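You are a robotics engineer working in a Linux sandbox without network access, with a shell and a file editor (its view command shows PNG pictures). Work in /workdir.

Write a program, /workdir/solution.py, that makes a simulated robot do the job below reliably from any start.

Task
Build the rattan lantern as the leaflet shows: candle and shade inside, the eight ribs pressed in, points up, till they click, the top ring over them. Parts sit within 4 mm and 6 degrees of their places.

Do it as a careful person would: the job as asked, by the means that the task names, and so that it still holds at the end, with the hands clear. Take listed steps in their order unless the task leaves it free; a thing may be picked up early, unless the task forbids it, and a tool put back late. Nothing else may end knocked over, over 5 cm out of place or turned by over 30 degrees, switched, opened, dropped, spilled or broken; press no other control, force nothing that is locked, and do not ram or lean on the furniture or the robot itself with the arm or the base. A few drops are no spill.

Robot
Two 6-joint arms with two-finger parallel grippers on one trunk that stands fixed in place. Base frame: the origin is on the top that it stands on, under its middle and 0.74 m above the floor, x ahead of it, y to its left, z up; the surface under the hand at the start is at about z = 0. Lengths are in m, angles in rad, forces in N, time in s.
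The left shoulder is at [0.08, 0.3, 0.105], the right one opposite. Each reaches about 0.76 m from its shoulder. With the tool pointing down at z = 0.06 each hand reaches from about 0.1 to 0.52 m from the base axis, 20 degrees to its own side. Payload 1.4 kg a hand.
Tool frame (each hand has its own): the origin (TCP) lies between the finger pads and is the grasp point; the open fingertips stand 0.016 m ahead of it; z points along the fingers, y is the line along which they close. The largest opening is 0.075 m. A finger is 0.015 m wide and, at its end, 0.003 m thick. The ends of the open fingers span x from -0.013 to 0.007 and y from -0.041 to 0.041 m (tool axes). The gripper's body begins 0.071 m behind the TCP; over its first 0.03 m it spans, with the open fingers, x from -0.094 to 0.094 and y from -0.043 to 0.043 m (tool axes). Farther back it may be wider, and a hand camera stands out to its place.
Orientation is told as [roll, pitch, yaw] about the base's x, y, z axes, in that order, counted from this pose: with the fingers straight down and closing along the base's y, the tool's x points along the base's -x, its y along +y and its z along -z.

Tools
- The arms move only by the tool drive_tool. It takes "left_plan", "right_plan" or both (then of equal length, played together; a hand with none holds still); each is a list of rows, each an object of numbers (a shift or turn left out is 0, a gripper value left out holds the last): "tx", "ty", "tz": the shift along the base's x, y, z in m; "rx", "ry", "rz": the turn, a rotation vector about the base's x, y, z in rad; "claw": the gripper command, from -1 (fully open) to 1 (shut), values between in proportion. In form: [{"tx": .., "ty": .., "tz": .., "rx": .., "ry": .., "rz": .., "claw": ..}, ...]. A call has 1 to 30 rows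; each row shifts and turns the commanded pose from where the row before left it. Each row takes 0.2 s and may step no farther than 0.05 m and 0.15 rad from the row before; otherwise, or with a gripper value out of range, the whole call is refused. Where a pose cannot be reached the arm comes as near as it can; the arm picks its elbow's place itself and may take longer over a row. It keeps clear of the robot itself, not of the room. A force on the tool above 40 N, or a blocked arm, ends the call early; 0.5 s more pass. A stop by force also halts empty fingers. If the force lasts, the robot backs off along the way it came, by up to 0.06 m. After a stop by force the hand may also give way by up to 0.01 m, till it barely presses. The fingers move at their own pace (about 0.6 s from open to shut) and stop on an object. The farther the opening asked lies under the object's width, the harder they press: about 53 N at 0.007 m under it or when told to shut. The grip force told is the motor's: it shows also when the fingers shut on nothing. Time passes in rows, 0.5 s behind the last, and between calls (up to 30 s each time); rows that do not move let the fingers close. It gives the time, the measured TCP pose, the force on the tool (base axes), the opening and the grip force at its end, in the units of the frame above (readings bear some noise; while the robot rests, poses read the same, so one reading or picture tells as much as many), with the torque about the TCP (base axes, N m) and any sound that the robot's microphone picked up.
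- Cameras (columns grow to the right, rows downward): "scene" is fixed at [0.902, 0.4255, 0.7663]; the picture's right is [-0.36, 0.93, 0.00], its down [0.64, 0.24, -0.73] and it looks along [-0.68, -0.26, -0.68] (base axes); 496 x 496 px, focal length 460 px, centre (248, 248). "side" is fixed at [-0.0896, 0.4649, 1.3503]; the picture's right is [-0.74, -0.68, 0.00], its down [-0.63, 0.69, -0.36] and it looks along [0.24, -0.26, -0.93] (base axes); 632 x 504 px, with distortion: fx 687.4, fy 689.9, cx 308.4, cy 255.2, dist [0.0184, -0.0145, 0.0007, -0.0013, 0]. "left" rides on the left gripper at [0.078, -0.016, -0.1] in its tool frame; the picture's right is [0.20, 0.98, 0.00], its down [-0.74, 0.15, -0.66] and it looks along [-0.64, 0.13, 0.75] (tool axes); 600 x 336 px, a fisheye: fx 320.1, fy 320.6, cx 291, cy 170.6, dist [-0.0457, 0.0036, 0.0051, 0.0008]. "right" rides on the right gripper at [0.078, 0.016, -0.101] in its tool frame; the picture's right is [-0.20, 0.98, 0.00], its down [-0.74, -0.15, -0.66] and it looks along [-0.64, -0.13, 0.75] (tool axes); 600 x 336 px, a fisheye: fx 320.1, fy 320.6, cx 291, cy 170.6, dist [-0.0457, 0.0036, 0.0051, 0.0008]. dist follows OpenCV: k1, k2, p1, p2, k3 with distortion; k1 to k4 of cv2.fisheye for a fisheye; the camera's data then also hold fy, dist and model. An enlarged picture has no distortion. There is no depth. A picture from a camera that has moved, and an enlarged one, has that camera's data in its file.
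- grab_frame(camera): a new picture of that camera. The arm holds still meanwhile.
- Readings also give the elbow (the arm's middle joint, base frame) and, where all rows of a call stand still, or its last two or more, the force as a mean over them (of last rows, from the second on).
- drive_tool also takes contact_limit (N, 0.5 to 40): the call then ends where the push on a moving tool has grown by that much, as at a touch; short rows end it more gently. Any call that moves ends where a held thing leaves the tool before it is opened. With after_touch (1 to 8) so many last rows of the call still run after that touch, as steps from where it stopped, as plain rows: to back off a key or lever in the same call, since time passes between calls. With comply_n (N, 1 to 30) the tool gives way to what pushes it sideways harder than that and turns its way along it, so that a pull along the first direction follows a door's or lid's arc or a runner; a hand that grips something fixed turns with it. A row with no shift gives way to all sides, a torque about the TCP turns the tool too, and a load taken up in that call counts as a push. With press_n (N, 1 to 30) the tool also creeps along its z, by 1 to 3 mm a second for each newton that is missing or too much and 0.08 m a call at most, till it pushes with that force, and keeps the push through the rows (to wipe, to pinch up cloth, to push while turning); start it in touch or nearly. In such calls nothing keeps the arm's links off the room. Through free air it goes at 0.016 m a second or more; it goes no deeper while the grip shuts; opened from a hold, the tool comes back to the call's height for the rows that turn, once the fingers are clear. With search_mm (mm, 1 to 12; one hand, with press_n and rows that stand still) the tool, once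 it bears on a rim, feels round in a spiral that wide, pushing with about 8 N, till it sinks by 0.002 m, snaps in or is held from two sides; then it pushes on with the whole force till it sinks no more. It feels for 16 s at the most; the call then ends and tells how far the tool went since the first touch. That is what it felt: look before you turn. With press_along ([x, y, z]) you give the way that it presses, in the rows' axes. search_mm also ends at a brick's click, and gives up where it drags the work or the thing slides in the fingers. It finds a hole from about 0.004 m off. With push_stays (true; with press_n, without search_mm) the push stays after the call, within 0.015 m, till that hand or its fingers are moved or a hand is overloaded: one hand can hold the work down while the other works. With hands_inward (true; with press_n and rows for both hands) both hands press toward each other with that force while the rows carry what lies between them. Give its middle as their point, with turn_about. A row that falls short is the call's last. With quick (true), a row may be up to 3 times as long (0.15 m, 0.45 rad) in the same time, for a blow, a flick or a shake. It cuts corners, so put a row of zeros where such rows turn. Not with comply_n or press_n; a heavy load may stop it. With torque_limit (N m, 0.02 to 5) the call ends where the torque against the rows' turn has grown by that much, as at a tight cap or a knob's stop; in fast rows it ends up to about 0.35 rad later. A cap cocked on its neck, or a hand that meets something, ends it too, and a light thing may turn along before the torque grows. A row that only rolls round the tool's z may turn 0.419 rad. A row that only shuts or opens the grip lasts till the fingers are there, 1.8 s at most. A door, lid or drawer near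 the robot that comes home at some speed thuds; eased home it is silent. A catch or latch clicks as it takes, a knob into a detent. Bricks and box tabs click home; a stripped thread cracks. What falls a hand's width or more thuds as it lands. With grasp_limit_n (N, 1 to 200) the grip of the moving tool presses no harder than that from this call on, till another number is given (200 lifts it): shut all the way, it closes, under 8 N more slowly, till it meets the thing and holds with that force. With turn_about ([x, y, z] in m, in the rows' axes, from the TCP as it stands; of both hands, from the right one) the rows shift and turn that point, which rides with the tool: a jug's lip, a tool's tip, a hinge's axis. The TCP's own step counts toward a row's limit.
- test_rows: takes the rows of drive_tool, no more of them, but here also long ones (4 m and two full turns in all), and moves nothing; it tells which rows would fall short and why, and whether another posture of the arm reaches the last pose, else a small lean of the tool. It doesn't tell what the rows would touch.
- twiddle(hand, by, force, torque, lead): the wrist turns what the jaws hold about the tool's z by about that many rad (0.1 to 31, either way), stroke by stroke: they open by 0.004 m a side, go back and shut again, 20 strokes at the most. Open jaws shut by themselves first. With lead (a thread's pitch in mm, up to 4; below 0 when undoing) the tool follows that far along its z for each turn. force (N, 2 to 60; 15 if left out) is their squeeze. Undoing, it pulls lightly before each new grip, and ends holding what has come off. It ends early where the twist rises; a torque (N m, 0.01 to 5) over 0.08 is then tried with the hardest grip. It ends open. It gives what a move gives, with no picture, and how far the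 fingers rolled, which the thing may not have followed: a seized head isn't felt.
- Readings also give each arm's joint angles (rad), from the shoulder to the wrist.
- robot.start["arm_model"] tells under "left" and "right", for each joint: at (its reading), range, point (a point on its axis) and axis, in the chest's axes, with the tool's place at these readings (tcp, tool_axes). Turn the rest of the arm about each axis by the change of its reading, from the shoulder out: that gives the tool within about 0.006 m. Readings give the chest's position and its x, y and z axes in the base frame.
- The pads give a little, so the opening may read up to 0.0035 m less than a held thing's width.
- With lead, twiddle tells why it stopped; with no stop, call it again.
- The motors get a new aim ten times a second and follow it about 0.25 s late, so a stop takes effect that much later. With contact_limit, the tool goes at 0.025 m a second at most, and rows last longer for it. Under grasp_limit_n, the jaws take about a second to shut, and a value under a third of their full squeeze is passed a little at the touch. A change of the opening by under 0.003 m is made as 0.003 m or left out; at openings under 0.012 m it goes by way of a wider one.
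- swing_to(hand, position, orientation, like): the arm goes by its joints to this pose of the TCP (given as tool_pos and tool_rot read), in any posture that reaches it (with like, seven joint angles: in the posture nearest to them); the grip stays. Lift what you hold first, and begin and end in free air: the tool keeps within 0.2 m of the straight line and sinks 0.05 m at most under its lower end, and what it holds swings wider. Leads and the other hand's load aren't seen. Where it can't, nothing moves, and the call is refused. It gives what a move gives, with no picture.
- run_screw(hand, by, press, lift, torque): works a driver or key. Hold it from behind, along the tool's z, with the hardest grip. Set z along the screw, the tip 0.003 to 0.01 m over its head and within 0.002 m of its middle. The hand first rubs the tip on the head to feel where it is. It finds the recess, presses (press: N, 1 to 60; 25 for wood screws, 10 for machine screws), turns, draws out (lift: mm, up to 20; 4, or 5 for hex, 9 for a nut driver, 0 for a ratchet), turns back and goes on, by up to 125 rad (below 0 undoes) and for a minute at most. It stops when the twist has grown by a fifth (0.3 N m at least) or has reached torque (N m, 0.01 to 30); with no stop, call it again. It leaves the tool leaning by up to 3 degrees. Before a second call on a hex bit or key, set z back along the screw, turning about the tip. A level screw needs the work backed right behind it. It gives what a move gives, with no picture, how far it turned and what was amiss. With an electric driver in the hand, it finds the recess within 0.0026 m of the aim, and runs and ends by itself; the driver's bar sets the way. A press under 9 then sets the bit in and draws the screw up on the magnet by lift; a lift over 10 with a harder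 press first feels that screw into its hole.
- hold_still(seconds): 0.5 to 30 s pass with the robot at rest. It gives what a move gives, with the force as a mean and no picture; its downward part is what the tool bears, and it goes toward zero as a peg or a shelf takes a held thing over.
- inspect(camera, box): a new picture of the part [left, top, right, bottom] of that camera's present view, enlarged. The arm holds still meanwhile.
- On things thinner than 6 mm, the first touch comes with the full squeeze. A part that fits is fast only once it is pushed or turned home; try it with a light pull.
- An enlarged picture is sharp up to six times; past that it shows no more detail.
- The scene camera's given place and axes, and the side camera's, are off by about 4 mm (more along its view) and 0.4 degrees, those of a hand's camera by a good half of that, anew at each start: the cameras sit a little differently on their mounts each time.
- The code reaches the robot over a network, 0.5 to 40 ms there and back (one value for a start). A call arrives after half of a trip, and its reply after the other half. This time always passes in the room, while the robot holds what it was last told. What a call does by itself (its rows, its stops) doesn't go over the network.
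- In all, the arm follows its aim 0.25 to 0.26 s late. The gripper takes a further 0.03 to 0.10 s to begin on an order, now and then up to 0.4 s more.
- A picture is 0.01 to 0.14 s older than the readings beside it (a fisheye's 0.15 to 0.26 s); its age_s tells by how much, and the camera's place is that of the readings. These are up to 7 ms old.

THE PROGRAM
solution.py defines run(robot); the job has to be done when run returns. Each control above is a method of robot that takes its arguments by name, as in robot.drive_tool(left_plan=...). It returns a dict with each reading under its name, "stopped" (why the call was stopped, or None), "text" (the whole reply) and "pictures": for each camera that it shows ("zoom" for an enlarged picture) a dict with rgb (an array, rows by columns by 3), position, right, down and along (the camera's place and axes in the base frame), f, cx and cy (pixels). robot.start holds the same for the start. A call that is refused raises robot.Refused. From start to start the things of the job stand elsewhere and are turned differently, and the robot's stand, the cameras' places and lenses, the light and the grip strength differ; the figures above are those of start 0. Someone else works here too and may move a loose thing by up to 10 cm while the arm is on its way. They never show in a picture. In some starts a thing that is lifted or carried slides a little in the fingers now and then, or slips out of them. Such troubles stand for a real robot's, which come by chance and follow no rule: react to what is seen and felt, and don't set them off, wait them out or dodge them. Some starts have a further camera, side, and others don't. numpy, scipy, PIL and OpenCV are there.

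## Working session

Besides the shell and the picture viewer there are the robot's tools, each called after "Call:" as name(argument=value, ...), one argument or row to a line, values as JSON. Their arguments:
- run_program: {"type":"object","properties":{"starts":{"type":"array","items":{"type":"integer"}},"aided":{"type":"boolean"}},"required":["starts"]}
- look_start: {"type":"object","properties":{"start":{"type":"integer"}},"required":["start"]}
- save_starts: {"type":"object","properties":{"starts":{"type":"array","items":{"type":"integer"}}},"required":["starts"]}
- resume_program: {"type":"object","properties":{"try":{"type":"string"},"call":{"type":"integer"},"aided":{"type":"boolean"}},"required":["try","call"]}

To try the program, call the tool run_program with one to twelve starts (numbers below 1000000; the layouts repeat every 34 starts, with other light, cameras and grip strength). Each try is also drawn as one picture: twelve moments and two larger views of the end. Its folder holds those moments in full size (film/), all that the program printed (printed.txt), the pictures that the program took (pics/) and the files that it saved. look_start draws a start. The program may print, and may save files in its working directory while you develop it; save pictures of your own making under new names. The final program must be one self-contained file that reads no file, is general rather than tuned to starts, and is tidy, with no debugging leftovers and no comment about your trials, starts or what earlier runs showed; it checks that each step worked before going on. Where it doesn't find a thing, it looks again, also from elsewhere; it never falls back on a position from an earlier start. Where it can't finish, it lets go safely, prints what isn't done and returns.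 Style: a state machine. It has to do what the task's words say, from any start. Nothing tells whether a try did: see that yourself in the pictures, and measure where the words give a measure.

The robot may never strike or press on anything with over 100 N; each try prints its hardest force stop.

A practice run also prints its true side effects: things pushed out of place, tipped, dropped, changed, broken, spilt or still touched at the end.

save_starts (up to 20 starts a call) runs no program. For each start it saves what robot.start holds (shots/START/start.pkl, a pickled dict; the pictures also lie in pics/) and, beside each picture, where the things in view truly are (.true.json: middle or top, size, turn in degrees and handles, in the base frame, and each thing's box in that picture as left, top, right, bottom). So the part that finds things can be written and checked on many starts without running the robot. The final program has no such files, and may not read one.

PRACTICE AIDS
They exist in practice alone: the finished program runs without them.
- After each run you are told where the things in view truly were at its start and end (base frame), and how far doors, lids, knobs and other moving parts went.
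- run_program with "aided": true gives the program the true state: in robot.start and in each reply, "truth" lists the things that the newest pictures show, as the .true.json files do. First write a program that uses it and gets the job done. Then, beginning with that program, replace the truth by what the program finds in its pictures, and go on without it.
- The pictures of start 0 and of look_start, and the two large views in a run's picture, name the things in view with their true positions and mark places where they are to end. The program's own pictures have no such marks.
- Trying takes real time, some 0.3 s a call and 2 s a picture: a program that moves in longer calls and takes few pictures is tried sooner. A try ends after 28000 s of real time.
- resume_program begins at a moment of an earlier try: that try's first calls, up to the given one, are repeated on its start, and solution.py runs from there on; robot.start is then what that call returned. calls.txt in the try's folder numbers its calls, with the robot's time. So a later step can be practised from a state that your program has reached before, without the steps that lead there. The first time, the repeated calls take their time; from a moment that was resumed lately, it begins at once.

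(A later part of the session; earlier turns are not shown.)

View /workdir/runs/055_start6805/film.png

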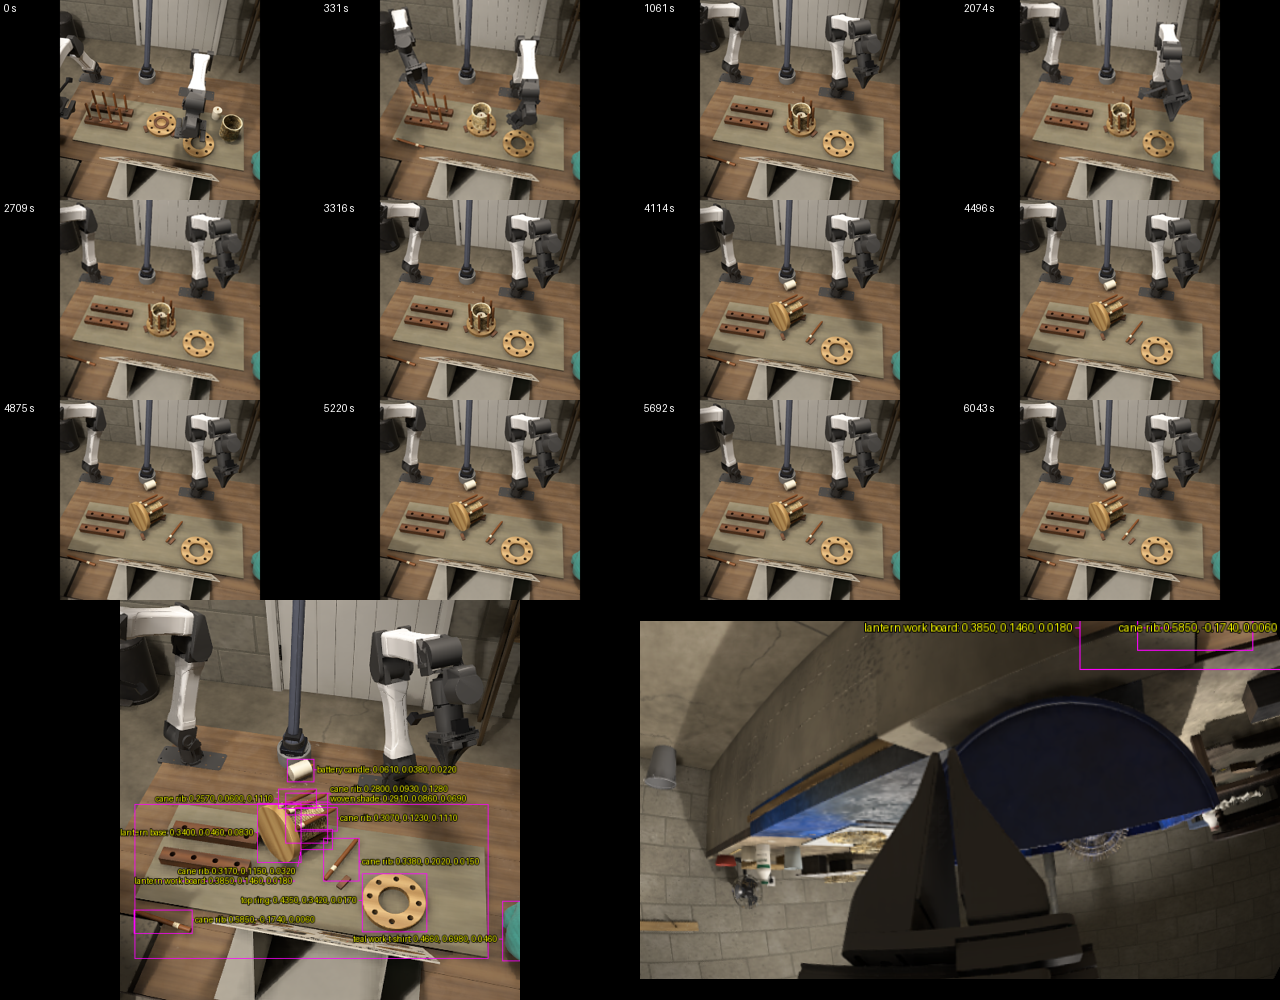

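```bash
cd /workdir; cat src/g_job.py
```

```text
# ---------------------------------------------------------------- the job

PRESS_FORCES = (5, 10, 13, 16, 19, 23, 27)
MOST_SETBACKS = 11


class Job:
    """The state machine. Each state is a method that returns the next, or None at the end.

    begin, calibrate, survey, and then for each part: choose, approach, grasp, carry, align, insert,
    press (a rib), release, check; at last finish. A part that can't be seated as it lies goes from
    carry to lay_aside; a missing click leads from choose to reopen. A state that fails leads to
    recover, or to give_up if too many have failed since the last part went in.
    """

    def __init__(self, robot):
        self.rig = Rig(robot)
        self.sight = Sight(self.rig)
        self.plan = self.held = self.focus = None
        self.setbacks = self.clicks = 0
        self.reopened = []
        self.mishaps = Trouble, robot.Refused, ValueError

    @property
    def world(self):
        return self.sight.world

    def run(self, state):
        while state is not None:
            try:
                state = state()
            except self.mishaps as mishap:
                state = self.setback(f"{state.__name__}: {mishap}", self.recover)

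    def setback(self, text, remedy):
        """Count a step that failed or went aside; give the remedy while there is still patience."""
        print(text)
        self.setbacks += 1
        return remedy if self.setbacks <= MOST_SETBACKS else self.give_up

    # What is in the hand

    def in_hand(self):
        """The held part as it should now be."""
        part = self.plan.part
        part.pose = self.plan.arm.hand @ self.held
        return part

    def hold(self, held):
        self.held = held
        self.plan.arm.load = NO_LOAD if held is None else self.plan.part.kind.balls(held)

    def grip_is_right(self):
        width = METHODS[self.plan.part.kind].width
        return max(width - 0.005, 0.001) < self.plan.arm.width < width + 0.006

    def check_grip(self):
        if not self.grip_is_right():
            raise Trouble(f"the {self.plan.part.kind.name} is not in the fingers")

    def is_holding(self):
        return self.held is not None and self.grip_is_right()

    def has_clicked(self):
        return bool(self.plan.seat) and self.plan.part.kind is RIB and self.rig.clicks > self.clicks

    def doubtful_rib(self):
        """While a click is missing, the rib next to the focus of those that weren't pressed again yet."""
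        ribs = those(RIB, self.world.built)
        untried = [rib for rib in ribs if rib not in self.reopened and self.rig.clicks < len(ribs)]
        return min(untried, key=lambda rib: norm(rib.pose.p - self.focus), default=None)

    def loosen(self, shift, tilt):
        """Allow that the held part may have shifted and swung about the fingers by so much."""
        part = self.in_hand()
        play = spread_of(shift, shift, tilt, tilt * (part.kind is RING))
        part.doubt = part.doubt + carried_to(play, self.plan.arm.hand.p, part.pose.p)

    def hand_for(self, shift):
        return self.plan.goal.shifted(shift) @ self.held.inverse

    def working_space(self):
        """The arm at the first stop and at the goal."""
        plan = self.plan
        hand = plan.goal @ plan.grip
        shifts = plan.stops[0], 0.05 * UP, 0
        return [plan.arm.solid(hand.shifted(shift), plan.arm.load) for shift in shifts]

    def travel(self, goal, opening=None):
        """Take the working arm to the goal; the other makes way if need be."""
        arm, other = self.plan.arm, self.plan.arm.other
        space = [arm.solid(hand, arm.load) for hand in (arm.hand, goal)]
        crowded = other.clearance(other.hand, space[1:]) < 0.04
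        if crowded or not arm.travel(goal, self.sight.obstacles(), opening):
            self.sight.park(other, space)
            if not arm.travel(goal, self.sight.obstacles(), opening):
                raise Trouble(f"the {arm.side} arm has no free way")

    def home_in(self, stand_off, first=False):
        """Look at the part to be taken, and keep at this stand-off from it till the looks agree."""
        plan, part = self.plan, self.plan.part
        for look in range(3):
            if self.sight.refind(plan.arm, part, first and not look) < 0.006:
                return
            plan.arm.move(part.pose @ plan.grip @ stand_off)
        raise Trouble(f"the {part.kind.name}'s place is unsure")

    def slip_off_edge(self, hand):
        """For a rib that lies beside the board, with a finger standing on its edge: go further out,
        and close till that finger has rolled the rib off and dropped. Give the hand's new goal."""
        arm, across = self.plan.arm, unit(hand.R[:, 1] * [1, 1, 0])
        hand = hand.shifted(0.008 * across * np.sign(across @ (hand.p - self.world.base.p)))
        arm.move(hand.shifted(0.016 * UP), step=0.005, touching=True)
        arm.settle(hand)
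        arm.grip(METHODS[RIB].width + 0.005)
        arm.settle(hand)
        return hand

    def miss(self, stop, sure):
        """Measure the held part: how far it is from a stop sideways, and how far it is turned."""
        plan, part = self.plan, self.in_hand()
        fit = self.sight.measure(part, plan.seat, plan.arm.other, self.working_space(), sure)
        self.check_grip()
        if fit is None:
            raise Trouble(f"the {part.kind.name} in the hand is not made out")
        part.doubt = fit.doubt
        self.hold(plan.arm.hand.inverse @ fit.pose)
        gap = fit.pose.gap(plan.goal.shifted(stop))
        return norm(gap[:2]), norm(gap[3:])

    def come_down_to(self, stop):
        """Reach a stop from above, so that the joints' play lies as it will further down."""
        self.plan.arm.move(self.hand_for(stop + 0.005 * UP), self.hand_for(stop), step=0.008)
        self.loosen(0.0005, 0.003)

    def descend(self, beside):
        """Lower the held part stage by stage, mending the aim anew where it pushes a rib out of its
        click; tell whether it got down."""
        plan = self.plan
        for height in METHODS[plan.part.kind].stages:
            for _ in range(3):
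                plan.arm.move(self.hand_for(beside + height * UP), step=0.004, touching=height < 0.006)
                if (self.in_hand().pose.p - plan.goal.p)[2] > max(height, 0) + 0.004:
                    return False
                if self.rig.clicks >= self.clicks:
                    break
        return True

    def let_go(self, doubt):
        """Leave the part, which should be at its goal, and draw the fingers off upward."""
        arm, part = self.plan.arm, self.plan.part
        part.pose, part.doubt = self.plan.goal, doubt
        self.world.loose.append(part)
        self.hold(None)
        arm.grip(min(METHODS[part.kind].width + 0.016, OPEN_WIDTH))
        raised = arm.hand.shifted(np.outer([0.06, 0.05, 0.04, 0.03], UP))
        arm.move(raised[np.argmax(arm.linkage.inverse(raised)[1] > [0.05, 0.05, 0.05, -9])], step=0.015)

    def put_down(self):
        self.plan.arm.settle(self.hand_for(0))
        self.let_go(spread_of(0.005, 0.001, 0.05, self.plan.part.kind.spin / 3))

    def back_out(self, seats):
        """Raise the held part to its first stop; plan anew for the first of these seats that will do."""
        plan, arm = self.plan, self.plan.arm
        height = (self.in_hand().pose.p - plan.goal.p)[2]
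        if height < plan.stops[0][2]:
            arm.move(arm.hand.shifted((plan.stops[0][2] - height) * UP), step=0.01)
        self.loosen(0.003, 0.05)
        plans = (replan(self.world, arm, plan.part, self.held.inverse, seat) for seat in seats)
        self.plan = next(filter(None, plans), plan)

    # States

    def begin(self):
        """Lift the hands out of whatever stands round them, and find the base."""
        for arm in self.rig.arms.values():
            arm.rise()
        if self.world is None:
            self.sight.find_base()
        return self.calibrate

    def calibrate(self):
        self.sight.calibrate()
        return self.survey

    def survey(self):
        self.sight.survey(self.focus, self.world.open_seats[0].kind)
        return self.choose

    def choose(self):
        """Pick the next seat in the leaflet's order, a part for it and a way to get it there."""
        world = self.world
        if not world.open_seats:
            return self.finish
        if self.doubtful_rib():
            return self.reopen
        kind = world.open_seats[0].kind
        parts = those(kind, world.loose)
        if not parts:
            return self.survey
        in_the_way = Drum(world.base, BASE_RADIUS + 0.04, -1, 1)
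        parts = [part for part in parts if in_the_way.distance(part.middle) < 0] or parts
        if kind is RIB and not those(RIB, world.built) and not self.setbacks:
            rank_seats(world, self.rig)
        seats = those(kind, world.open_seats)
        seat = max(seats, key=lambda seat: any(enters(part, seat) for part in parts))
        parts = [part for part in parts if enters(part, seat)] or parts
        planner = Planner(world, self.rig, parts, seat, self.setbacks / 2)
        self.plan = planner.direct(parts)
        if self.plan is None or self.setbacks > 2:
            self.plan = cheapest(filter(None, [self.plan, planner.indirect()]))
        if self.plan is None:
            self.focus = parts[0].middle * [1, 1, 0]
            world.loose.remove(parts[0])
            raise Trouble(f"no arm can take the {kind.name} as it seems to lie")
        self.focus, self.clicks = self.plan.part.middle * [1, 1, 0], self.rig.clicks
        return self.approach

    def approach(self):
        """Look whether the part is still there, and go before it."""
        plan, arm, part = self.plan, self.plan.arm, self.plan.part
        hand = part.pose @ plan.grip
        self.world.tried.append(hand)
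        space = [arm.solid(one) for one in (hand, lifted(part.pose, hand, plan.lift))]
        if arm.other.clearance(arm.other.hand, space) < 0.04:
            self.sight.park(arm.other, space)
        seen = self.sight.face(arm, part, (hand @ APPROACH @ arm.chain.mount).p)
        if seen:
            self.sight.refind(arm, part, first=True)
        self.travel(part.pose @ plan.grip @ APPROACH, METHODS[part.kind].opening)
        self.sight.glance(part)
        self.home_in(APPROACH, first=not seen)
        return self.grasp

    def grasp(self):
        """Go round the part, seeing on the way that it is still there; take it and lift it."""
        plan, arm, part = self.plan, self.plan.arm, self.plan.part
        arm.move(part.pose @ plan.grip @ APPROACH, part.pose @ plan.grip @ NEAR)
        self.home_in(NEAR)
        hand, flat = part.pose @ plan.grip, part.kind is RIB and part.pose.tilt > 1
        if flat:
            arm.settle(hand)
        else:
            arm.move(hand, step=0.01, touching=True)
        if self.sight.refind(arm, part) > 0.008:
            raise Trouble(f"the {part.kind.name} has shifted")
        if flat and arm.hand.p[2] - hand.p[2] > 0.005:
            hand = self.slip_off_edge(hand)
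        self.world.loose.remove(part)
        taken = arm.hand.inverse @ part.pose
        arm.grip(0)
        self.check_grip()
        self.hold(taken.shifted((plan.grip.inverse.p - taken.p) * LEFT))
        if part.kind is RIB and plan.seat and enters(part, plan.seat) and self.setbacks % 3:
            pose = self.in_hand().pose
            plan.goal = Pose(pose.p + (plan.goal.p - pose.p) * UP, pose.R)
            return self.press
        part.doubt = spread_of()
        self.loosen(0.003, 0.05)
        arm.move(lifted(part.pose, hand, 0.03), lifted(part.pose, hand, plan.lift), step=0.015)
        return self.carry

    def carry(self):
        """Bring the part to its first stop, and the other arm's camera to where it can watch."""
        self.check_grip()
        self.travel(self.hand_for(self.plan.stops[0]))
        self.check_grip()
        if self.plan.seat is None:
            return self.lay_aside
        self.sight.post(self.plan.arm.other, self.plan.seat, self.working_space())
        return self.align

    def align(self):
        """Go by the stops to just over the seat, mending the aim by what the cameras see."""
        plan, slack = self.plan, METHODS[self.plan.part.kind].slack
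        for k, stop in enumerate(plan.stops):
            last = k == len(plan.stops) - 1
            for attempt in range(4):
                if k or attempt:
                    self.come_down_to(stop)
                off, turned = self.miss(stop, slack / 2 if last else 0.0015)
                if off < (slack if last else 0.012) and turned < (0.025 if last else 0.12):
                    break
        return self.insert

    def insert(self):
        """Lower the part into its guide; if it stands on the edge, lift it and line it up anew.

        A rib that has swung in the fingers till the hand would bear on the lantern is left unpressed,
        to be gripped anew.
        """
        plan, kind = self.plan, self.plan.part.kind
        method = METHODS[kind]
        for attempt in range(8):
            if self.descend((attempt > 1) * 0.8 * method.slack * heading(2.4 * attempt)):
                clear = plan.arm.clearance(self.hand_for(0), self.world.obstacles()) > 0
                return self.press if kind is RIB and clear else self.release
            self.come_down_to(plan.stops[-1])
            self.loosen(0.001, 0.03)
            for _ in range(3):
                if self.miss(plan.stops[-1], method.slack / 2)[0] < method.slack:
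                    break
                self.come_down_to(plan.stops[-1])
        raise Trouble(f"the {kind.name} does not go in")

    def press(self):
        """Push the rib home, no harder than it needs to click."""
        self.plan.arm.press(self.hand_for(0), PRESS_FORCES, self.has_clicked)
        return self.release

    def release(self):
        self.let_go(spread_of(0.002, 0.002, 0.02, 0.02 * (self.plan.part.kind is RING)))
        if not self.has_clicked():
            self.sight.park(self.plan.arm)
        return self.check

    def check(self):
        """A part is built in once it has clicked (a rib), or is seen to sit in its place, the hand gone."""
        plan, part, world = self.plan, self.plan.part, self.world
        if not self.has_clicked():
            fit = self.sight.measure(part, plan.seat, plan.arm.other, [], 0.0012)
            if fit is None:
                raise Trouble(f"the {part.kind.name} is not seen in its place")
            part.pose, part.doubt = fit.pose, fit.doubt
            off = part.middle - plan.seat.middle
            if norm(off) > 0.0035 or off[2] > METHODS[part.kind].proud or part.pose.tilt > rad(4):
                text = f"check: the {part.kind.name} is {norm(off) * 1000:.0f} mm off"
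                return self.setback(text, self.choose)
        world.loose = [other for other in world.loose if other is not part]
        world.built.append(plan.seat if part.kind is RIB else part)
        world.open_seats.remove(plan.seat)
        self.setbacks, self.clicks, self.focus = 0, self.rig.clicks, plan.seat.pose.p * [1, 1, 0]
        return self.choose

    def reopen(self):
        """Take a rib that may be out of its click for loose, so that it is pressed again."""
        seat, world = self.doubtful_rib(), self.world
        self.reopened.append(seat)
        self.setbacks = 0
        world.built.remove(seat)
        world.open_seats.insert(0, seat)
        world.loose.append(Part(RIB, seat.pose, spread_of(0.001, 0.001, 0.02)))
        return self.setback("A rib's click is missing.", self.choose)

    def lay_aside(self):
        self.put_down()
        return self.setback(f"The {self.plan.part.kind.name} is laid down, to be taken anew.", self.choose)

    def recover(self):
        """With a part in hand try again or lay it aside; without, clear the view and look round."""
        if self.plan is not None and self.has_clicked():
            return self.check if self.held is None else self.release
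        if self.is_holding():
            self.back_out([self.plan.seat, None] if self.setbacks % 3 else [None])
            return self.carry
        if self.plan is not None:
            self.focus = self.plan.arm.hand.p * [1, 1, 0]
            self.hold(None)
            self.plan.arm.grip(max(self.plan.arm.width, METHODS[self.plan.part.kind].opening))
        for arm in self.rig.arms.values():
            arm.rise()
        if not self.sight.calibrated:
            return self.begin
        for arm in self.rig.arms.values():
            self.sight.park(arm)
        return self.survey

    def finish(self):
        for arm in self.rig.arms.values():
            self.sight.park(arm)
        print(f"All parts are in their places; {self.rig.clicks} of {len(HOLES)} ribs were heard to click.")

    def give_up(self):
        """Put down what is held, take the hands away and tell what is left to do."""
        if self.is_holding() and not self.has_clicked():
            with suppress(*self.mishaps):
                self.back_out([None])
                self.travel(self.hand_for(self.plan.stops[0]))
                self.put_down()
        if self.held is not None:
            with suppress(*self.mishaps):
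                self.plan.arm.touch_down()
                self.let_go(spread_of())
        for arm in self.rig.arms.values():
            with suppress(*self.mishaps):
                arm.rise()
                self.sight.park(arm)
        left = [seat.kind.name for seat in self.world.open_seats] if self.world else ["all of it"]
        print("Not done:", ", ".join(left) or "drawing the hands back")


def run(robot):
    job = Job(robot)
    job.run(job.begin)
```

```bash
cd /workdir; cat src/f_sight.py
```

```text
# ---------------------------------------------------------------- looking for and at parts

NARROW = 0.004
CERTAIN = 0.7
NO_POINTS = np.zeros((0, 3))
BASE_PLAY = spread_of(0.001, 0.0002, 0.002, 0.012)


class Sight:
    """Moves the cameras about and keeps the world up to date with what they see."""

    def __init__(self, rig):
        self.rig, self.world, self.base_doubt = rig, None, None
        self.calibrated = self.surveyed = False

    def obstacles(self):
        known = self.world.obstacles() if self.world else MAST
        return known + [TABLE if self.surveyed else UNSEEN]

    def park(self, arm, away_from=(), showing=NO_POINTS):
        """Draw an arm back, clear of these solids and leaving these points to the fixed cameras."""
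        rests = arm.rests()
        cost = np.linspace(0, 0.15, len(rests.p))
        if away_from:
            cost += 10 * np.maximum(0.1 - arm.clearance(rests, away_from), 0)
        for eye, _ in self.rig.fixed.values() if len(showing) else []:
            cost += [arm.solid(rests[k]).hides(showing, eye.p).mean() for k in range(len(cost))]
        if not arm.go_to_any(rests[np.argsort(cost)], self.obstacles(), 0.01, NARROW):
            raise Trouble(f"the {arm.side} arm finds no way back")

    def aim_at(self, arm, wish, avoiding=()):
        """Bring an arm's camera to the wished view; tell whether it got there."""
        screens = [arm.other.solid()] + (self.world.screens() if self.world else [])
        hands = arm.vantages(wish, screens)[0]
        return arm.go_to_any(hands, self.obstacles() + list(avoiding), 0.03, NARROW)

    def find_base(self):
        """Look with the fixed cameras, the arms out of their way; failing that, with the hands'."""
        rig = self.rig
        middle = lattice(np.linspace(0.24, 0.4, 7), np.linspace(-0.3, 0.3, 21), [BOARD])
        for arm in rig.arms.values():
            self.park(arm, showing=middle)
        if any(map(self.spot_base, rig.fixed)):
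            return
        for arm in rig.arms.values():
            for inward in 0.15, 0.3, 0.0:
                spot = arm.foot + 0.25 * AHEAD - inward * np.sign(arm.foot[1]) * LEFT
                if self.aim_at(arm, Wish(spot + 2 * HOLES, 0.4, 60)) and self.spot_base(arm.side):
                    return
            self.park(arm)
        raise Trouble("the lantern's base is not in sight")

    def spot_base(self, name):
        """Look for the base with one camera; tell whether it showed. The top ring is much like it."""
        for place in base_places(self.rig.frame(name))[:3]:
            pose = Pose(place)
            if self.rig.sees(name, BASE.rims(pose), []) > 0.6:
                view = self.rig.zoom(name, BASE.rims(pose), 0.015)
                base, ring = (Fit([view], kind.shape, pose, spread_of(0.012, spin=kind.spin))
                              for kind in (BASE, RING))
                if base.support > max(0.55, ring.support):
                    self.world, self.base_doubt = World(base.pose), base.doubt
                    return True
        return False

    def learn_from_base(self, name):
        """Better a camera's pose by a look at the base, if that shows well."""
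        base = self.world.base
        eye, doubt = self.rig.eye(name)
        if self.rig.sees(name, BASE.rims(base), []) > 0.4:
            margin = 0.01 + 2 * np.sqrt(carried_to(doubt, eye.p, base.p).diagonal()[:3].max())
            fit = Fit([self.rig.zoom(name, BASE.rims(base), margin)], base_shape, base, spread_of())
            if fit.seen.sum() > max(0.5 * fit.expected.sum(), 70):
                self.rig.learn(fit)

    def calibrate(self):
        """Let every camera see the base, the hands' from several sides."""
        base = self.world.base
        holes = base.at(HOLES + (BASE_HEIGHT + 0.001) * UP)
        for arm in self.rig.arms.values():
            eyes = []
            while len(arm.chain.sightings) < 4:
                if len(eyes) == 9:
                    raise Trouble(f"the {arm.side} camera does not make out the base")
                if self.aim_at(arm, Wish(holes, 0.3, 55, eyes)):
                    self.learn_from_base(arm.side)
                eyes.append(self.rig.eye(arm.side)[0].p)
            self.park(arm, showing=BASE.rims(base))
        self.settle_base()
        for name in self.rig.fixed:
            self.learn_from_base(name)
        self.calibrated = True

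    def settle_base(self):
        """Shift and turn the base to where it best agrees with what both arms have seen."""
        base, chains = self.world.base, [arm.chain for arm in self.rig.arms.values()]
        firmness, pull = map(sum, zip(*(chain.pull_on(base) for chain in chains)))
        step = self.base_doubt @ np.linalg.solve(np.eye(6) + firmness @ self.base_doubt, pull)
        self.world = World(base.nudged(step))
        for chain in chains:
            chain.follow(self.world.base @ base.inverse)

    def follow_base(self, views):
        """If the lantern shows to have been pushed aside, move it in the world too."""
        world, rig = self.world, self.rig
        rims = BASE.rims(world.base)
        zooms = [rig.zoom(name, rims, 0.03) for name in rig.fixed if rig.sees(name, rims, []) > 0.5]
        views = self.best_views(views + zooms, Part(BASE, world.base))
        screens = [part.solid(-0.001) for part in world.built + world.loose]
        fit = Fit(views, world.shape, world.base, spread_of(0.012, 0.001, 0.005, 0.04), screens, grain=0.003)
        if fit.support > 0.5 and norm(fit.pose.p - world.base.p) > 0.005:
            for part in world.built + world.open_seats:
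                part.pose = fit.pose @ world.base.inverse @ part.pose
            world.base = fit.pose

    def sweep(self, spots):
        """Pictures of the table round each of these spots, from the arms that are near it."""
        views, tent = [], np.vstack([0.11 * heading(np.arange(6) * np.pi / 3) + 0.04 * UP, [0.15 * UP]])
        for arm in self.rig.arms.values():
            eyes = []
            for spot in spots:
                far, farther = (norm(spot - one.foot) for one in (arm, arm.other))
                for elevation in (65, 50, 45) if far <= farther else (50,) if far < 0.6 else ():
                    if self.aim_at(arm, Wish(spot + tent, 0.4, elevation, eyes[-2:])):
                        views.append(self.rig.frame(arm.side))
                        eyes.append(views[-1].pose.p)
            if eyes:
                self.park(arm, showing=np.array(spots))
        return views + [self.rig.frame(name) for name in self.rig.fixed]

    def survey(self, focus, wanted):
        """Look round the focus first, then all over the table, till every loose part is known."""
        world, self.surveyed, views = self.world, False, []
        along = world.base.p + lattice([-0.03], [-0.27, 0.0, 0.22, 0.42], [0])
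        beside = world.base.p + lattice([-0.16, 0.08], [-0.35, -0.1, 0.15, 0.4], [0])
        for spots in [[focus]] * (focus is not None) + [along, beside]:
            views = views[-8:] + self.sweep(spots)
            if focus is not None:
                self.follow_base(views)
            self.confirm(views, world.loose)
            for kind in METHODS:
                if world.missing(kind):
                    self.search(views, kind)
            if not any(map(world.missing, METHODS)):
                break
        self.surveyed = True
        if not those(wanted, world.loose):
            raise Trouble(f"no loose {wanted.name} is in sight")

    def best_views(self, views, part):
        """Those of the views that show most of a part, and most sharply."""
        points = part.kind.rims(part.pose, np.linspace(0, part.kind.height, 4))

        def worth(view):
            hidden = hidden_by(view.arms + self.world.screens(part), points, view.pose.p)
            shown = view.lens.inside(view.project(points)) & ~hidden
            return shown.mean() ** 2 / view.blur_at(part.middle)

        return sorted(views, key=worth)[:-6:-1]

    def fit_part(self, views, part, doubt):
        world, kind = self.world, part.kind
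        return Fit(views, kind.shape, part.pose, doubt, world.screens(part), world.twins(kind, part))

    def confirm(self, views, parts):
        """Forget those of the loose parts that these views show not to be in their places."""
        for part in list(parts):
            doubt = part.doubt + spread_of(0.002, 0.001, 0.02)
            fit = self.fit_part(self.best_views(views, part), part, doubt)
            if fit.support < 0.4 and fit.expected.sum() > (120 if part.kind is RIB else 70):
                self.world.loose.remove(part)

    def glance(self, but):
        """See with the fixed cameras that the bulky parts which the arms pass by have not been moved."""
        bulky = [part for part in self.world.loose if part.kind in (CANDLE, SHADE) and part is not but]
        if bulky:
            points = np.vstack([part.kind.rims(part.pose) for part in bulky])
            names = [name for name in self.rig.fixed if self.rig.sees(name, points, []) > 0.5]
            self.confirm([self.rig.zoom(name, points, 0.03) for name in names], bulky if names else [])
        for part in set(bulky) - set(self.world.loose):
            raise Trouble(f"the {part.kind.name} has been moved")

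    def search(self, views, kind):
        """Add the missing parts of a kind that the views show, standing or fallen; doubtful ones last."""
        world, finds = self.world, []
        volume = Volume(views, kind, world.board, world.screens(margin=0.003))
        for tilt in STANDING, FALLEN:
            wanted = world.missing(kind)
            if wanted:
                taken = world.screens() + MAST + [world.backdrop(0.012 * UP)]
                found = volume.candidates(taken, tilt)[:wanted + 3]
                guesses = {Part(kind, pose): merit for merit, pose in found if merit > 0.5 * found[0][0]}
                for guess, merit in guesses.items():
                    finds.append((self.try_guess(views, guess, list(guesses)[:wanted - 1]), merit))
                    if wanted == 1 and finds[-1][0].support > CERTAIN:
                        break
                self.adopt(kind, finds, 0.52)
        self.adopt(kind, finds, 0.4)

    def adopt(self, kind, finds, support):
        """Take the best of these fits with their merits for loose parts, if they have this support.

        Any long brown edge is much like a fallen rib, so that has to show its band too.
        """
        world = self.world
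        for fit, _ in sorted(finds, key=lambda find: -find[0].proof * find[1]):
            body = kind.balls(fit.pose)[:, :3]
            apart = all(np.median(other.solid().distance(body)) > 0 for other in world.loose + world.built)
            marked = kind is not RIB or fit.pose.tilt < 0.5 or kind.rightness(fit) > 0.19
            if fit.proof > 0.5 and fit.support > support and apart and marked and world.missing(kind):
                world.loose.append(Part(kind, fit.pose, fit.doubt))
        world.note_racks()

    def try_guess(self, views, guess, guesses):
        """The best fit near a guess, which the other guesses may hide.

        Of a fallen part the guess doesn't tell which end is which, nor of a stout one how it is turned.
        """
        world, kind, fits = self.world, guess.kind, []
        views = self.best_views(views, guess)
        twins = world.twins(kind) + [other.solid(0.002) for other in guesses if other is not guess]
        screens = world.screens() + world.racks_under([guess])
        fallen, stout = guess.pose.tilt > 1, kind.radius > 0.02
        fine = spread_of(0.005, 0.005, 0.08, max(kind.spin, 0.008 / kind.height * fallen))
        fine[:3, :3] += np.outer(guess.pose.z, guess.pose.z) * (0.008 * fallen * (not stout)) ** 2

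        def fit_near(pose, doubt, grain=0.003):
            doubt = carried_to(doubt, kind.middle(pose), pose.p)
            return Fit(views, kind.shape, pose, doubt, screens, twins, grain)

        for angle in (0, 0.8, -0.8, 1.6) if fallen and stout else (0,):
            pose = Pose(guess.middle, about(UP, angle) @ guess.pose.R) @ Pose(-kind.height / 2 * UP)
            fits.append(fit_near(fit_near(pose, 6 * fine, 0.008).pose if stout else pose, fine))
            if fits[-1].support > CERTAIN:
                break
        fits = [max(fits, key=lambda fit: fit.proof)]
        if fallen and kind.mark:
            fits.append(fit_near(kind.flipped(fits[0].pose if stout else guess.pose), fine))
        return max(fits, key=lambda fit: fit.proof + kind.rightness(fit))

    def face(self, arm, part, unlike):
        """Bring the arm's camera near a loose part, on another side than the given eye."""
        kind = part.kind
        points = kind.rims(part.pose, np.linspace(0.25, 1, 4) * kind.height)
        distance = 0.15 + kind.radius + kind.height / 3
        return self.aim_at(arm, Wish(points, distance, 45, [unlike], twins=self.world.twins(kind, part)))

    def refind(self, arm, part, first=False):
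        """Place a loose part as this arm's camera now sees it; tell how far that is from before.

        The first look has to show it; a later one only must not show it gone.
        """
        view = self.rig.zoom(arm.side, part.kind.rims(part.pose), 0.025)
        doubt = part.doubt + first * carried_to(view.doubt, view.pose.p, part.pose.p)
        view.doubt = spread_of(0.0003, 0.0003, 0.001, 0.001)
        fits = [self.fit_part([view], part, doubt + carried_to(extra, part.middle, part.pose.p))
                for extra in (spread_of(0.002, 0.002, 0.008, 0.02), spread_of(0.008, 0.002, 0.03, 0.1))]
        fit = fits[int(fits[1].support > fits[0].support + 0.15)]
        least = 0.45 if part.kind is RIB else 0.36
        if fit.support < least if first else fit.seen.sum() < 0.32 * (fit.expected.sum() - 6):
            self.world.loose.remove(part)
            raise Trouble(f"the {part.kind.name} is not where it was seen")
        if part.pose.tilt > 1 and part.kind.rightness(fit) < -0.17:
            part.pose, part.doubt = part.kind.flipped(fit.pose), spread_of(0.003, 0.002, 0.03, 0.05)
            raise Trouble(f"the {part.kind.name} lies the other way round")
        if fit.support < 0.5 and not first:
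            return 0.0
        before, part.pose, part.doubt = part.middle, fit.pose, fit.doubt
        return norm(part.middle - before)

    def post(self, watcher, seat, avoiding, unlike=()):
        return self.aim_at(watcher, self.world.wish_for(seat, unlike), avoiding)

    def anchored(self, name, part):
        """An enlarged view of a part at the lantern, posed by the lantern in it; None if it can't be."""
        world, kind = self.world, part.kind
        points = kind.rims(part.pose, (0.02, 0.07) if kind is RIB else None)
        if self.rig.sees(name, points, world.screens(part)) < 0.3:
            return None
        view = self.rig.zoom(name, np.vstack([points, BASE.rims(world.base)]), 0.012)
        view.doubt = view.doubt + carried_to(BASE_PLAY, world.base.p, view.pose.p)
        screens = [other.solid(-0.001) for other in world.built + world.loose] + [part.solid(0.003)]
        fit = Fit([view], world.shape, world.base, spread_of(), screens, grain=0.002)
        if fit.support < 0.4:
            return None
        view.pose, view.doubt = fit.poses()[1], fit.eye_doubts[0] + spread_of(5e-5, 5e-5, 1e-4, 1e-4)
        return view

    def measure(self, part, seat, watcher, extra, sure):
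        """A fit of a part near its seat, from more sides till its place is sure to this much."""
        names, views, fit = list(self.rig.lenses), [], None
        for more in range(3):
            if more and not self.post(watcher, seat, extra, [view.pose.p for view in views]):
                continue
            views += filter(None, (self.anchored(name, part) for name in names))
            names = [watcher.side]
            for doubt in part.doubt, 4 * part.doubt + spread_of(0.008, 0.006, 0.08):
                fit = self.fit_part(views, part, doubt)
                if fit.supports[:1].sum() > 0.55 or fit.support > 0.45:
                    break
            else:
                fit = None
            if fit is not None and np.linalg.eigvalsh(fit.doubt[:2, :2]).max() < sure ** 2:
                break
        return fit
```

```bash
cd /workdir; cat src/e_plan.py
```

```text
# ---------------------------------------------------------------- what is where, and how to move it

@dataclass(eq=False)
class Part:
    kind: Kind
    pose: Pose
    doubt: np.ndarray = None

    def solid(self, margin=0.0):
        return self.kind.solid(self.pose, margin)

    @property
    def middle(self):
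        return self.kind.middle(self.pose)


def those(kind, parts):
    return [part for part in parts if part.kind is kind]


@dataclass
class Method:
    """How a kind is handled.

    grips are hand poses in the part's frame; each may be spun round the part's axis. Their costs
    count for seating the part, and are infinite for those that only serve to move it elsewhere.
    The part rests at the height seat over the base's underside and meets its guide at mouth over
    that. It comes there by the stops (outward, upward), lined up at the last to within slack, and
    is lowered by the stages, which are heights over its seat. It may end so proud of it.
    """
    grips: Pose
    costs: np.ndarray
    spins: int
    width: float
    opening: float
    seat: float
    mouth: float
    stops: tuple
    slack: float
    stages: tuple = (0.009, -0.003)
    proud: float = 0.0025


def grips_round(lean, short, height):
    """Grips across a round body, leaning from its axis, with the TCP so far short of the axis."""
    return Pose(np.outer(height, UP) - np.outer(short * np.sign(lean), AHEAD), tool_axes(0, rad(lean)))


def candle_method():
    lean, short, height = np.array(
        [(a, 0, 0.036) for a in range(-60, 76, 15)]
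        + [(a, 0.008, h) for a in (-65, -90, -115, 65, 90, 115) for h in (0.014, 0.029, 0.044)]).T
    return Method(grips_round(lean, short, height), np.where(short, np.inf, 0.5 * (rad(lean) - 0.3) ** 2),
                  spins=36, width=2 * CANDLE_RADIUS, opening=0.066, seat=BASE_HEIGHT, mouth=0.0075,
                  stops=((0, 0.03), (0, 0.012)), slack=0.001)


def shade_method():
    lean, side, over = grid(rad(np.array([0, 10, 20, 30, 40, 50, 60, 68])), [-1, 1], [0, np.pi])
    height = SHADE_HEIGHT / 2 - np.where(lean < 1, 0.008, 0.003)
    grips = Pose(np.outer(side, SHADE_RIM * LEFT) + np.outer(height, UP), tool_axes(0, lean))
    return Method(Pose(SHADE_HEIGHT / 2 * UP, about(AHEAD, over)) @ grips,
                  np.where(over, np.inf, 3 * (lean - 0.45) ** 2),
                  spins=24, width=2 * SHADE_WIRE + 0.001, opening=0.042, seat=BASE_HEIGHT, mouth=0.0075,
                  stops=((0, FLAME_TOP + 0.018), (0, 0.025), (0, 0.013)), slack=0.0015)


def rib_method():
    """A rib that lies can only be taken with the fingers' very ends."""
    neck = RIB_LENGTH - 0.013
    lean, short, height = np.array(
        [(a, 0.003, neck) for a in range(10, 70, 7)] + [(a, 0.011, neck) for a in (55, 65, 80)]
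        + [(side * a, 0.011, h) for side in (-1, 1) for a in range(50, 131, 20)
           for h in (0.018, 0.045, 0.072, 0.099, 0.126)]).T
    return Method(grips_round(lean, short, height),
                  np.where(height == neck, (rad(lean) - 0.7) ** 2 + 100 * short, np.inf),
                  spins=36, width=0.012, opening=0.032, seat=BASE_HEIGHT - HOLE_DEPTH, mouth=HOLE_DEPTH,
                  stops=((0.022, HOLE_DEPTH + 0.025), (0, HOLE_DEPTH + 0.004)), slack=0.001,
                  stages=(HOLE_DEPTH + 0.0015, 0.005), proud=0.001)


def ring_method():
    lean, side, spin = grid(rad(np.arange(10, 51, 10)), [-1, 1], rad(np.array([0, 15, 30])))
    tips = 0.016 * np.cos(lean) + 0.007 * np.sin(lean)
    places = np.outer(side, (RING_RADIUS + RING_BORE) / 2 * LEFT) + np.outer(tips + 0.002, UP)
    stand_out = RIB_LENGTH - HOLE_DEPTH - SHADE_HEIGHT
    return Method(Pose(np.zeros(3), about(UP, spin)) @ Pose(places, tool_axes(0, lean)),
                  2 * (lean - 0.35) ** 2,
                  spins=8, width=RING_RADIUS - RING_BORE, opening=0.058, seat=BASE_HEIGHT + SHADE_HEIGHT,
                  mouth=stand_out, stops=((0, stand_out + 0.02), (0, stand_out + 0.005)), slack=0.0012,
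                  stages=(0.031, 0.025, 0.019, 0.013, 0.007, 0.0005))


METHODS = {CANDLE: candle_method(), SHADE: shade_method(), RIB: rib_method(), RING: ring_method()}
TABLE = Block(Pose(np.zeros(3)), [-1, -2, -1], [2, 2, BOARD])
BACKDROP = 0.165
UNSEEN = Block(Pose(np.zeros(3)), [0.13, -2, -1], [2, 2, 0.165])


class World:
    """The base, the parts that are built in, those that lie about, and what stands round them.

    tried lists the hand poses with which a part was to be taken; a second try had better differ.
    """

    def __init__(self, base):
        self.base, self.built, self.loose, self.racks, self.tried = base, [], [], [], []
        self.open_seats = [Part(kind, base @ Pose(place + method.seat * UP))
                           for kind, method in METHODS.items()
                           for place in (HOLES if kind is RIB else np.zeros((1, 3)))]
        self.board = base.p + lattice(np.linspace(-0.1, 0.14, 12), np.linspace(-0.38, 0.38, 30), [0])

    def backdrop(self, shift=0.0):
        """The space behind the board, where the leaflet stands."""
        front = Pose(self.base.p + BACKDROP * AHEAD + shift, about(LEFT, 0.45))
        return Block(front, [0, -0.45, 0], [0.4, 0.45, 0.28])

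    def screens(self, but=None, margin=0.0):
        """The solids that can hide something."""
        parts = [Part(BASE, self.base)] + self.built + self.loose
        return [part.solid(margin) for part in parts if part is not but] + self.racks

    def obstacles(self, but=None, leeway=0.0):
        """All that the arms keep clear of; that includes the space behind the board and beside it."""
        flames = [Drum(part.pose, 0.006, 0, FLAME_TOP)
                  for part in those(CANDLE, self.built + self.loose) if part is not but]
        collar = Drum(self.base, COLLAR_OUTER, 0, BASE_HEIGHT + 0.008)
        sides = [Block(Pose(self.base.p), [0.03, y, -1], [1, y + 0.6, 0.14]) for y in (-1.06, 0.46)]
        return self.screens(but) + flames + sides + MAST + [collar, self.backdrop(leeway * AHEAD)]

    def twins(self, kind, but=None):
        return [part.solid(0.002) for part in those(kind, self.built + self.loose) if part is not but]

    def missing(self, kind):
        return len(those(kind, self.open_seats)) - len(those(kind, self.loose))

    def racks_under(self, parts):
        """Ribs that stand on the board stand in a rack, which runs on to the next of them."""
        feet = np.array([rib.pose.p * [1, 1, 0] for rib in those(RIB, parts)
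                         if rib.pose.tilt < 0.3 and norm(rib.pose.p - self.base.p) > BASE_RADIUS])
        rows = [sorted(feet - foot, key=norm)[:2][-1] for foot in feet]
        return [Block(Pose(foot, about(UP, bearing(row))), [-0.03, -0.016, 0], [0.03, 0.016, 0.035])
                for foot, row in zip(feet, rows)]

    def note_racks(self):
        self.racks += [new for new in self.racks_under(self.loose)
                       if all(norm(rack.pose.p - new.pose.p) > 0.02 for rack in self.racks)]

    def shape(self, pose, eye):
        """The outline of the lantern as far as it is built, for a base at this pose."""
        edges = base_shape(pose, eye)
        for rib in those(RIB, self.built):
            edges += rib_waist(pose @ self.base.inverse @ rib.pose, eye)
        return edges

    def stops(self, seat):
        """The shifts from a seat to the stops on the way to it."""
        out = unit((seat.pose.p - self.base.p) * [1, 1, 0])
        return [outward * out + upward * UP for outward, upward in METHODS[seat.kind].stops]

    def wish_for(self, seat, unlike=()):
        """The view that is needed to line a part up with its seat, with the base for reference."""
        kind, low = seat.kind, METHODS[seat.kind].mouth + 0.002
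        points = kind.rims(seat.pose, (low, low + (0.045 if kind is RIB else kind.height)))
        base = self.base.at(1.15 * HOLES + (BASE_HEIGHT + 0.001) * UP)
        return Wish(points, 0.25 + kind.radius, 45, unlike, base, self.twins(kind))

    def free_places(self, part, arm):
        """Poses near this arm in which the part could rest on the board, clear of everything else."""
        kind, random = part.kind, arm.rig.random
        places = self.base.p + random.uniform([-0.08, -0.3, 0], [0.1, 0.34, 0], (8000, 3))
        places = places[np.argsort(norm(places - arm.foot, axis=1) > 0.52, kind="stable")[:4000]]
        count = len(places)
        lying = random.random(count) < max(0.9 * (part.pose.tilt > 1), {RIB: 1, CANDLE: 0.3}.get(kind, 0))
        axes = about(heading(random.uniform(-np.pi, np.pi, count)), lying * np.pi / 2)
        middles = places + np.outer(np.where(lying, kind.radius, kind.height / 2), UP)
        poses = Pose(middles, axes) @ Pose(-kind.height / 2 * UP)
        balls = kind.balls(Pose(np.zeros(3)))
        gaps = nearest(self.obstacles(part), poses.at(balls[:, :3])) - balls[:, 3]
        return [poses[k] for k in np.flatnonzero(gaps.min(-1) > 0.025)[:60]]


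@dataclass
class Plan:
    """Take the part with this grip, lift it so far, and bring it to the goal by these shifts."""
    cost: float
    arm: Arm
    part: Part
    grip: Pose
    lift: float
    goal: Pose = None
    stops: list = None
    seat: Part = None


APPROACH, NEAR = Pose([0, 0, -0.075]), Pose([0, 0, -0.03])
LIFTS = (0.12, 0.08, 0.05)
ASIDE = [0.05 * UP]


def spun(part, pose, grips):
    """Each grip spun round the part's axis; for a pose that lies, counted from straight above."""
    count = METHODS[part.kind].spins
    angles = bearing(pose.R[2]) * (pose.tilt > 1) + np.arange(count) * 2 * np.pi / count
    return Pose(np.zeros(3), about(UP, angles)) @ grips[:, None]


def lifted(pose, hands, height):
    """A standing part is drawn out along its axis."""
    return hands.shifted(height * (pose.z if pose.tilt < 0.35 else UP))


def strain(arm, passes, solids, width, floor):
    """How awkward it is for the arm to go through these arrays of hand poses; inf where it can't.

    The fingertips may graze the floor; the rest of the arm keeps well over it.
    """
    angles, room = zip(*map(arm.linkage.inverse, passes))
    room = np.min(room, axis=0)
    q, able = angles[0], room > 0.1
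    cost = 0.08 / np.maximum(room, 0.1) + 0.6 * (q[..., 4] - np.pi / 2) ** 2 + 0.1 * q[..., 5] ** 2
    gap = np.full(cost.shape, 0.02)
    for hands in passes:
        if able.any():
            centres, radii = arm.balls(hands[able], width)
            height = centres[..., 2] - radii - floor
            fingers = np.s_[..., len(LINK_RADII):len(LINK_RADII) + 2 * len(FINGER)]
            height[fingers] += 0.0155
            cost[able] += 0.8 * (height[fingers].min(-1) < 0.014)
            gaps = arm.clearance(hands[able], solids, width) * (height.min(-1) > 0.012)
            gap[able] = np.minimum(gap[able], gaps)
            able &= gap > 0.001
    return np.where(able, cost + 3 * (1 - gap / 0.02) ** 2, np.inf)


def pickings(world, arm, part, grips):
    """For each grip, the cost, the spun grip and the lift of the best way to take the part.

    Where a part has rolled behind the board, a finger may go there too.
    """
    method, grips = METHODS[part.kind], spun(part, part.pose, grips)
    hands = part.pose @ grips
    rims = part.kind.rims(part.pose)
    floor = min(BOARD, rims[:, 2].min())
    solids = world.obstacles(part, max(0, rims[:, 0].max() + 0.018 - world.base.p[0] - BACKDROP))
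    reached = [arm.linkage.inverse(lifted(part.pose, hands, height))[1] > 0.15 for height in LIFTS]
    lift = np.select(reached, LIFTS, LIFTS[-1])
    passes = [hands, hands @ APPROACH, lifted(part.pose, hands, lift[..., None])]
    cost = strain(arm, passes, solids, method.opening, floor) + 4 * (LIFTS[0] - lift)
    for old in world.tried:
        cost += 2 * np.exp(-(norm(hands.p - old.p, axis=-1) / 0.02) ** 2
                           - (norm(hands.R - old.R, axis=(-2, -1)) / 0.5) ** 2)
    best = np.arange(len(cost)), cost.argmin(1)
    return cost[best], grips[best], lift[best]


def placings(world, arm, part, grips, goal, stops):
    """For each grip, the cost and the hand pose of the best way to put the part down at the goal."""
    method = METHODS[part.kind]
    hands = goal @ spun(part, goal, grips)
    passes = [hands, hands.shifted(stops[0]), hands.shifted(0.035 * UP)]
    cost = strain(arm, passes, world.obstacles(part), method.width + 0.012, BOARD)
    if part.kind is RIB and goal.tilt < 1:
        able = np.isfinite(cost)
        cost[able] += 1.5 * sum(~arm.can_press(hands[able], force) for force in (17, 23))
    best = np.arange(len(cost)), cost.argmin(1)
    return cost[best], hands[best]


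def enters(part, seat):
    """Whether a part stands in the guide of this seat."""
    off = part.pose.p - seat.pose.p
    return norm(off[:2]) < 0.008 and off[2] < METHODS[part.kind].mouth and part.pose.tilt < 0.2


def blindness(world, arm, seat, hand, grips):
    """For each grip, a cost if neither the other arm's camera nor the arm's own could watch the seat."""
    wish, worker, watcher = world.wish_for(seat), arm.solid(hand), arm.other
    hands, missed = watcher.vantages(wish, world.screens() + [worker])
    free = watcher.clearance(hands[:360], world.obstacles() + [TABLE, worker], 0) > 0.035
    hidden = np.r_[missed[:360][free], [1] * 3][:3].mean()
    foot = (grips @ arm.chain.mount).inverse.p
    lens = arm.rig.lenses[arm.side]
    sheltered = hidden_by(world.screens(), wish.needed, (hand @ arm.chain.mount).p).mean()
    return 5 * hidden * np.where(lens.inside(lens.project(foot), 10), 0.3 + 0.7 * sheltered, 1)


def cheapest(plans):
    return min((plan for plan in plans if np.isfinite(plan.cost)), key=lambda plan: plan.cost, default=None)


class Planner:
    """Plans for one seat. The more chance, the more its plans differ from time to time."""

    def __init__(self, world, rig, parts, seat, chance):
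        self.world, self.rig, self.parts, self.seat, self.chance = world, rig, parts, seat, chance
        method = METHODS[seat.kind]
        fit = np.isfinite(method.costs)
        self.grips, self.stops, self.seatings = method.grips[fit], world.stops(seat), {}
        for arm in rig.arms.values():
            cost, hands = placings(world, arm, parts[0], self.grips, seat.pose, self.stops)
            if np.isfinite(cost).any():
                if seat.kind is RIB:
                    cost = cost + blindness(world, arm, seat, hands[cost.argmin()], self.grips)
                self.seatings[arm] = cost + method.costs[fit], hands

    def join(self, arm, part, taking, putting, *target):
        (first, grips, lifts), (second, hands) = taking, putting
        cost = first + second + self.chance * self.rig.random.random(len(first))
        k = cost.argmin()
        return Plan(cost[k], arm, part, grips[k], lifts[k], hands[k] @ grips[k].inverse, *target)

    def direct(self, parts):
        """The best way to bring one of these parts straight to the seat, or None."""
        return cheapest(self.join(arm, part, pickings(self.world, arm, part, self.grips), putting,
                                  self.stops, self.seat)
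                        for arm, putting in self.seatings.items() for part in parts)

    def indirect(self):
        """The best way to lay a part down elsewhere so that it can be seated from there, or None."""
        plans = []
        for part, arm in product(self.parts[:2], self.rig.arms.values()):
            cost, grips, lifts = pickings(self.world, arm, part, METHODS[part.kind].grips)
            best = np.argsort(cost)[:min(np.isfinite(cost).sum(), 8)]
            for place in self.world.free_places(part, arm) if len(best) else []:
                putting = placings(self.world, arm, part, grips[best], place, ASIDE)
                plans.append(self.join(arm, part, (cost[best], grips[best], lifts[best]), putting, ASIDE))
                if np.isfinite(plans[-1].cost):
                    plans[-1].cost += self.prospect(part, place)
        return cheapest(plans)

    def prospect(self, part, place):
        """The cost of seating the part if it lay at this place."""
        pose, part.pose = part.pose, place
        plan = self.direct([part])
        part.pose = pose
        return 20 if plan is None else plan.cost


def rank_seats(world, rig):
    """Put those of the ribs' seats first that would be much harder to fill with the others filled."""
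    seats, ribs = those(RIB, world.open_seats), those(RIB, world.loose)
    grips = METHODS[RIB].grips[np.isfinite(METHODS[RIB].costs)]
    supply = {arm: np.mean([min(pickings(world, arm, rib, grips)[0].min(), 5) for rib in ribs])
              for arm in rig.arms.values()}

    def effort(seat, filled):
        later = copy(world)
        later.built = world.built + [other for other in filled if other is not seat]
        seatings = Planner(later, rig, ribs, seat, 0).seatings
        return min([cost.min() + supply[arm] for arm, (cost, _) in seatings.items()] + [20])

    foot = min(supply, key=supply.get).foot
    world.open_seats[:len(seats)] = sorted(
        seats, key=lambda seat: effort(seat, []) - effort(seat, seats) - 3 * norm(seat.pose.p - foot))


def replan(world, arm, part, grip, seat):
    """A way to put down a part that is held with this grip: at the seat, or with None anywhere free."""
    stops, plans = world.stops(seat) if seat else ASIDE, []
    for place in [seat.pose] if seat else world.free_places(part, arm):
        cost, hands = placings(world, arm, part, grip[None], place, stops)
        goal = hands[0] @ grip.inverse
        plans.append(Plan(cost[0] + 2 * place.tilt, arm, part, grip, 0, goal, stops, seat))
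    return cheapest(plans)
```

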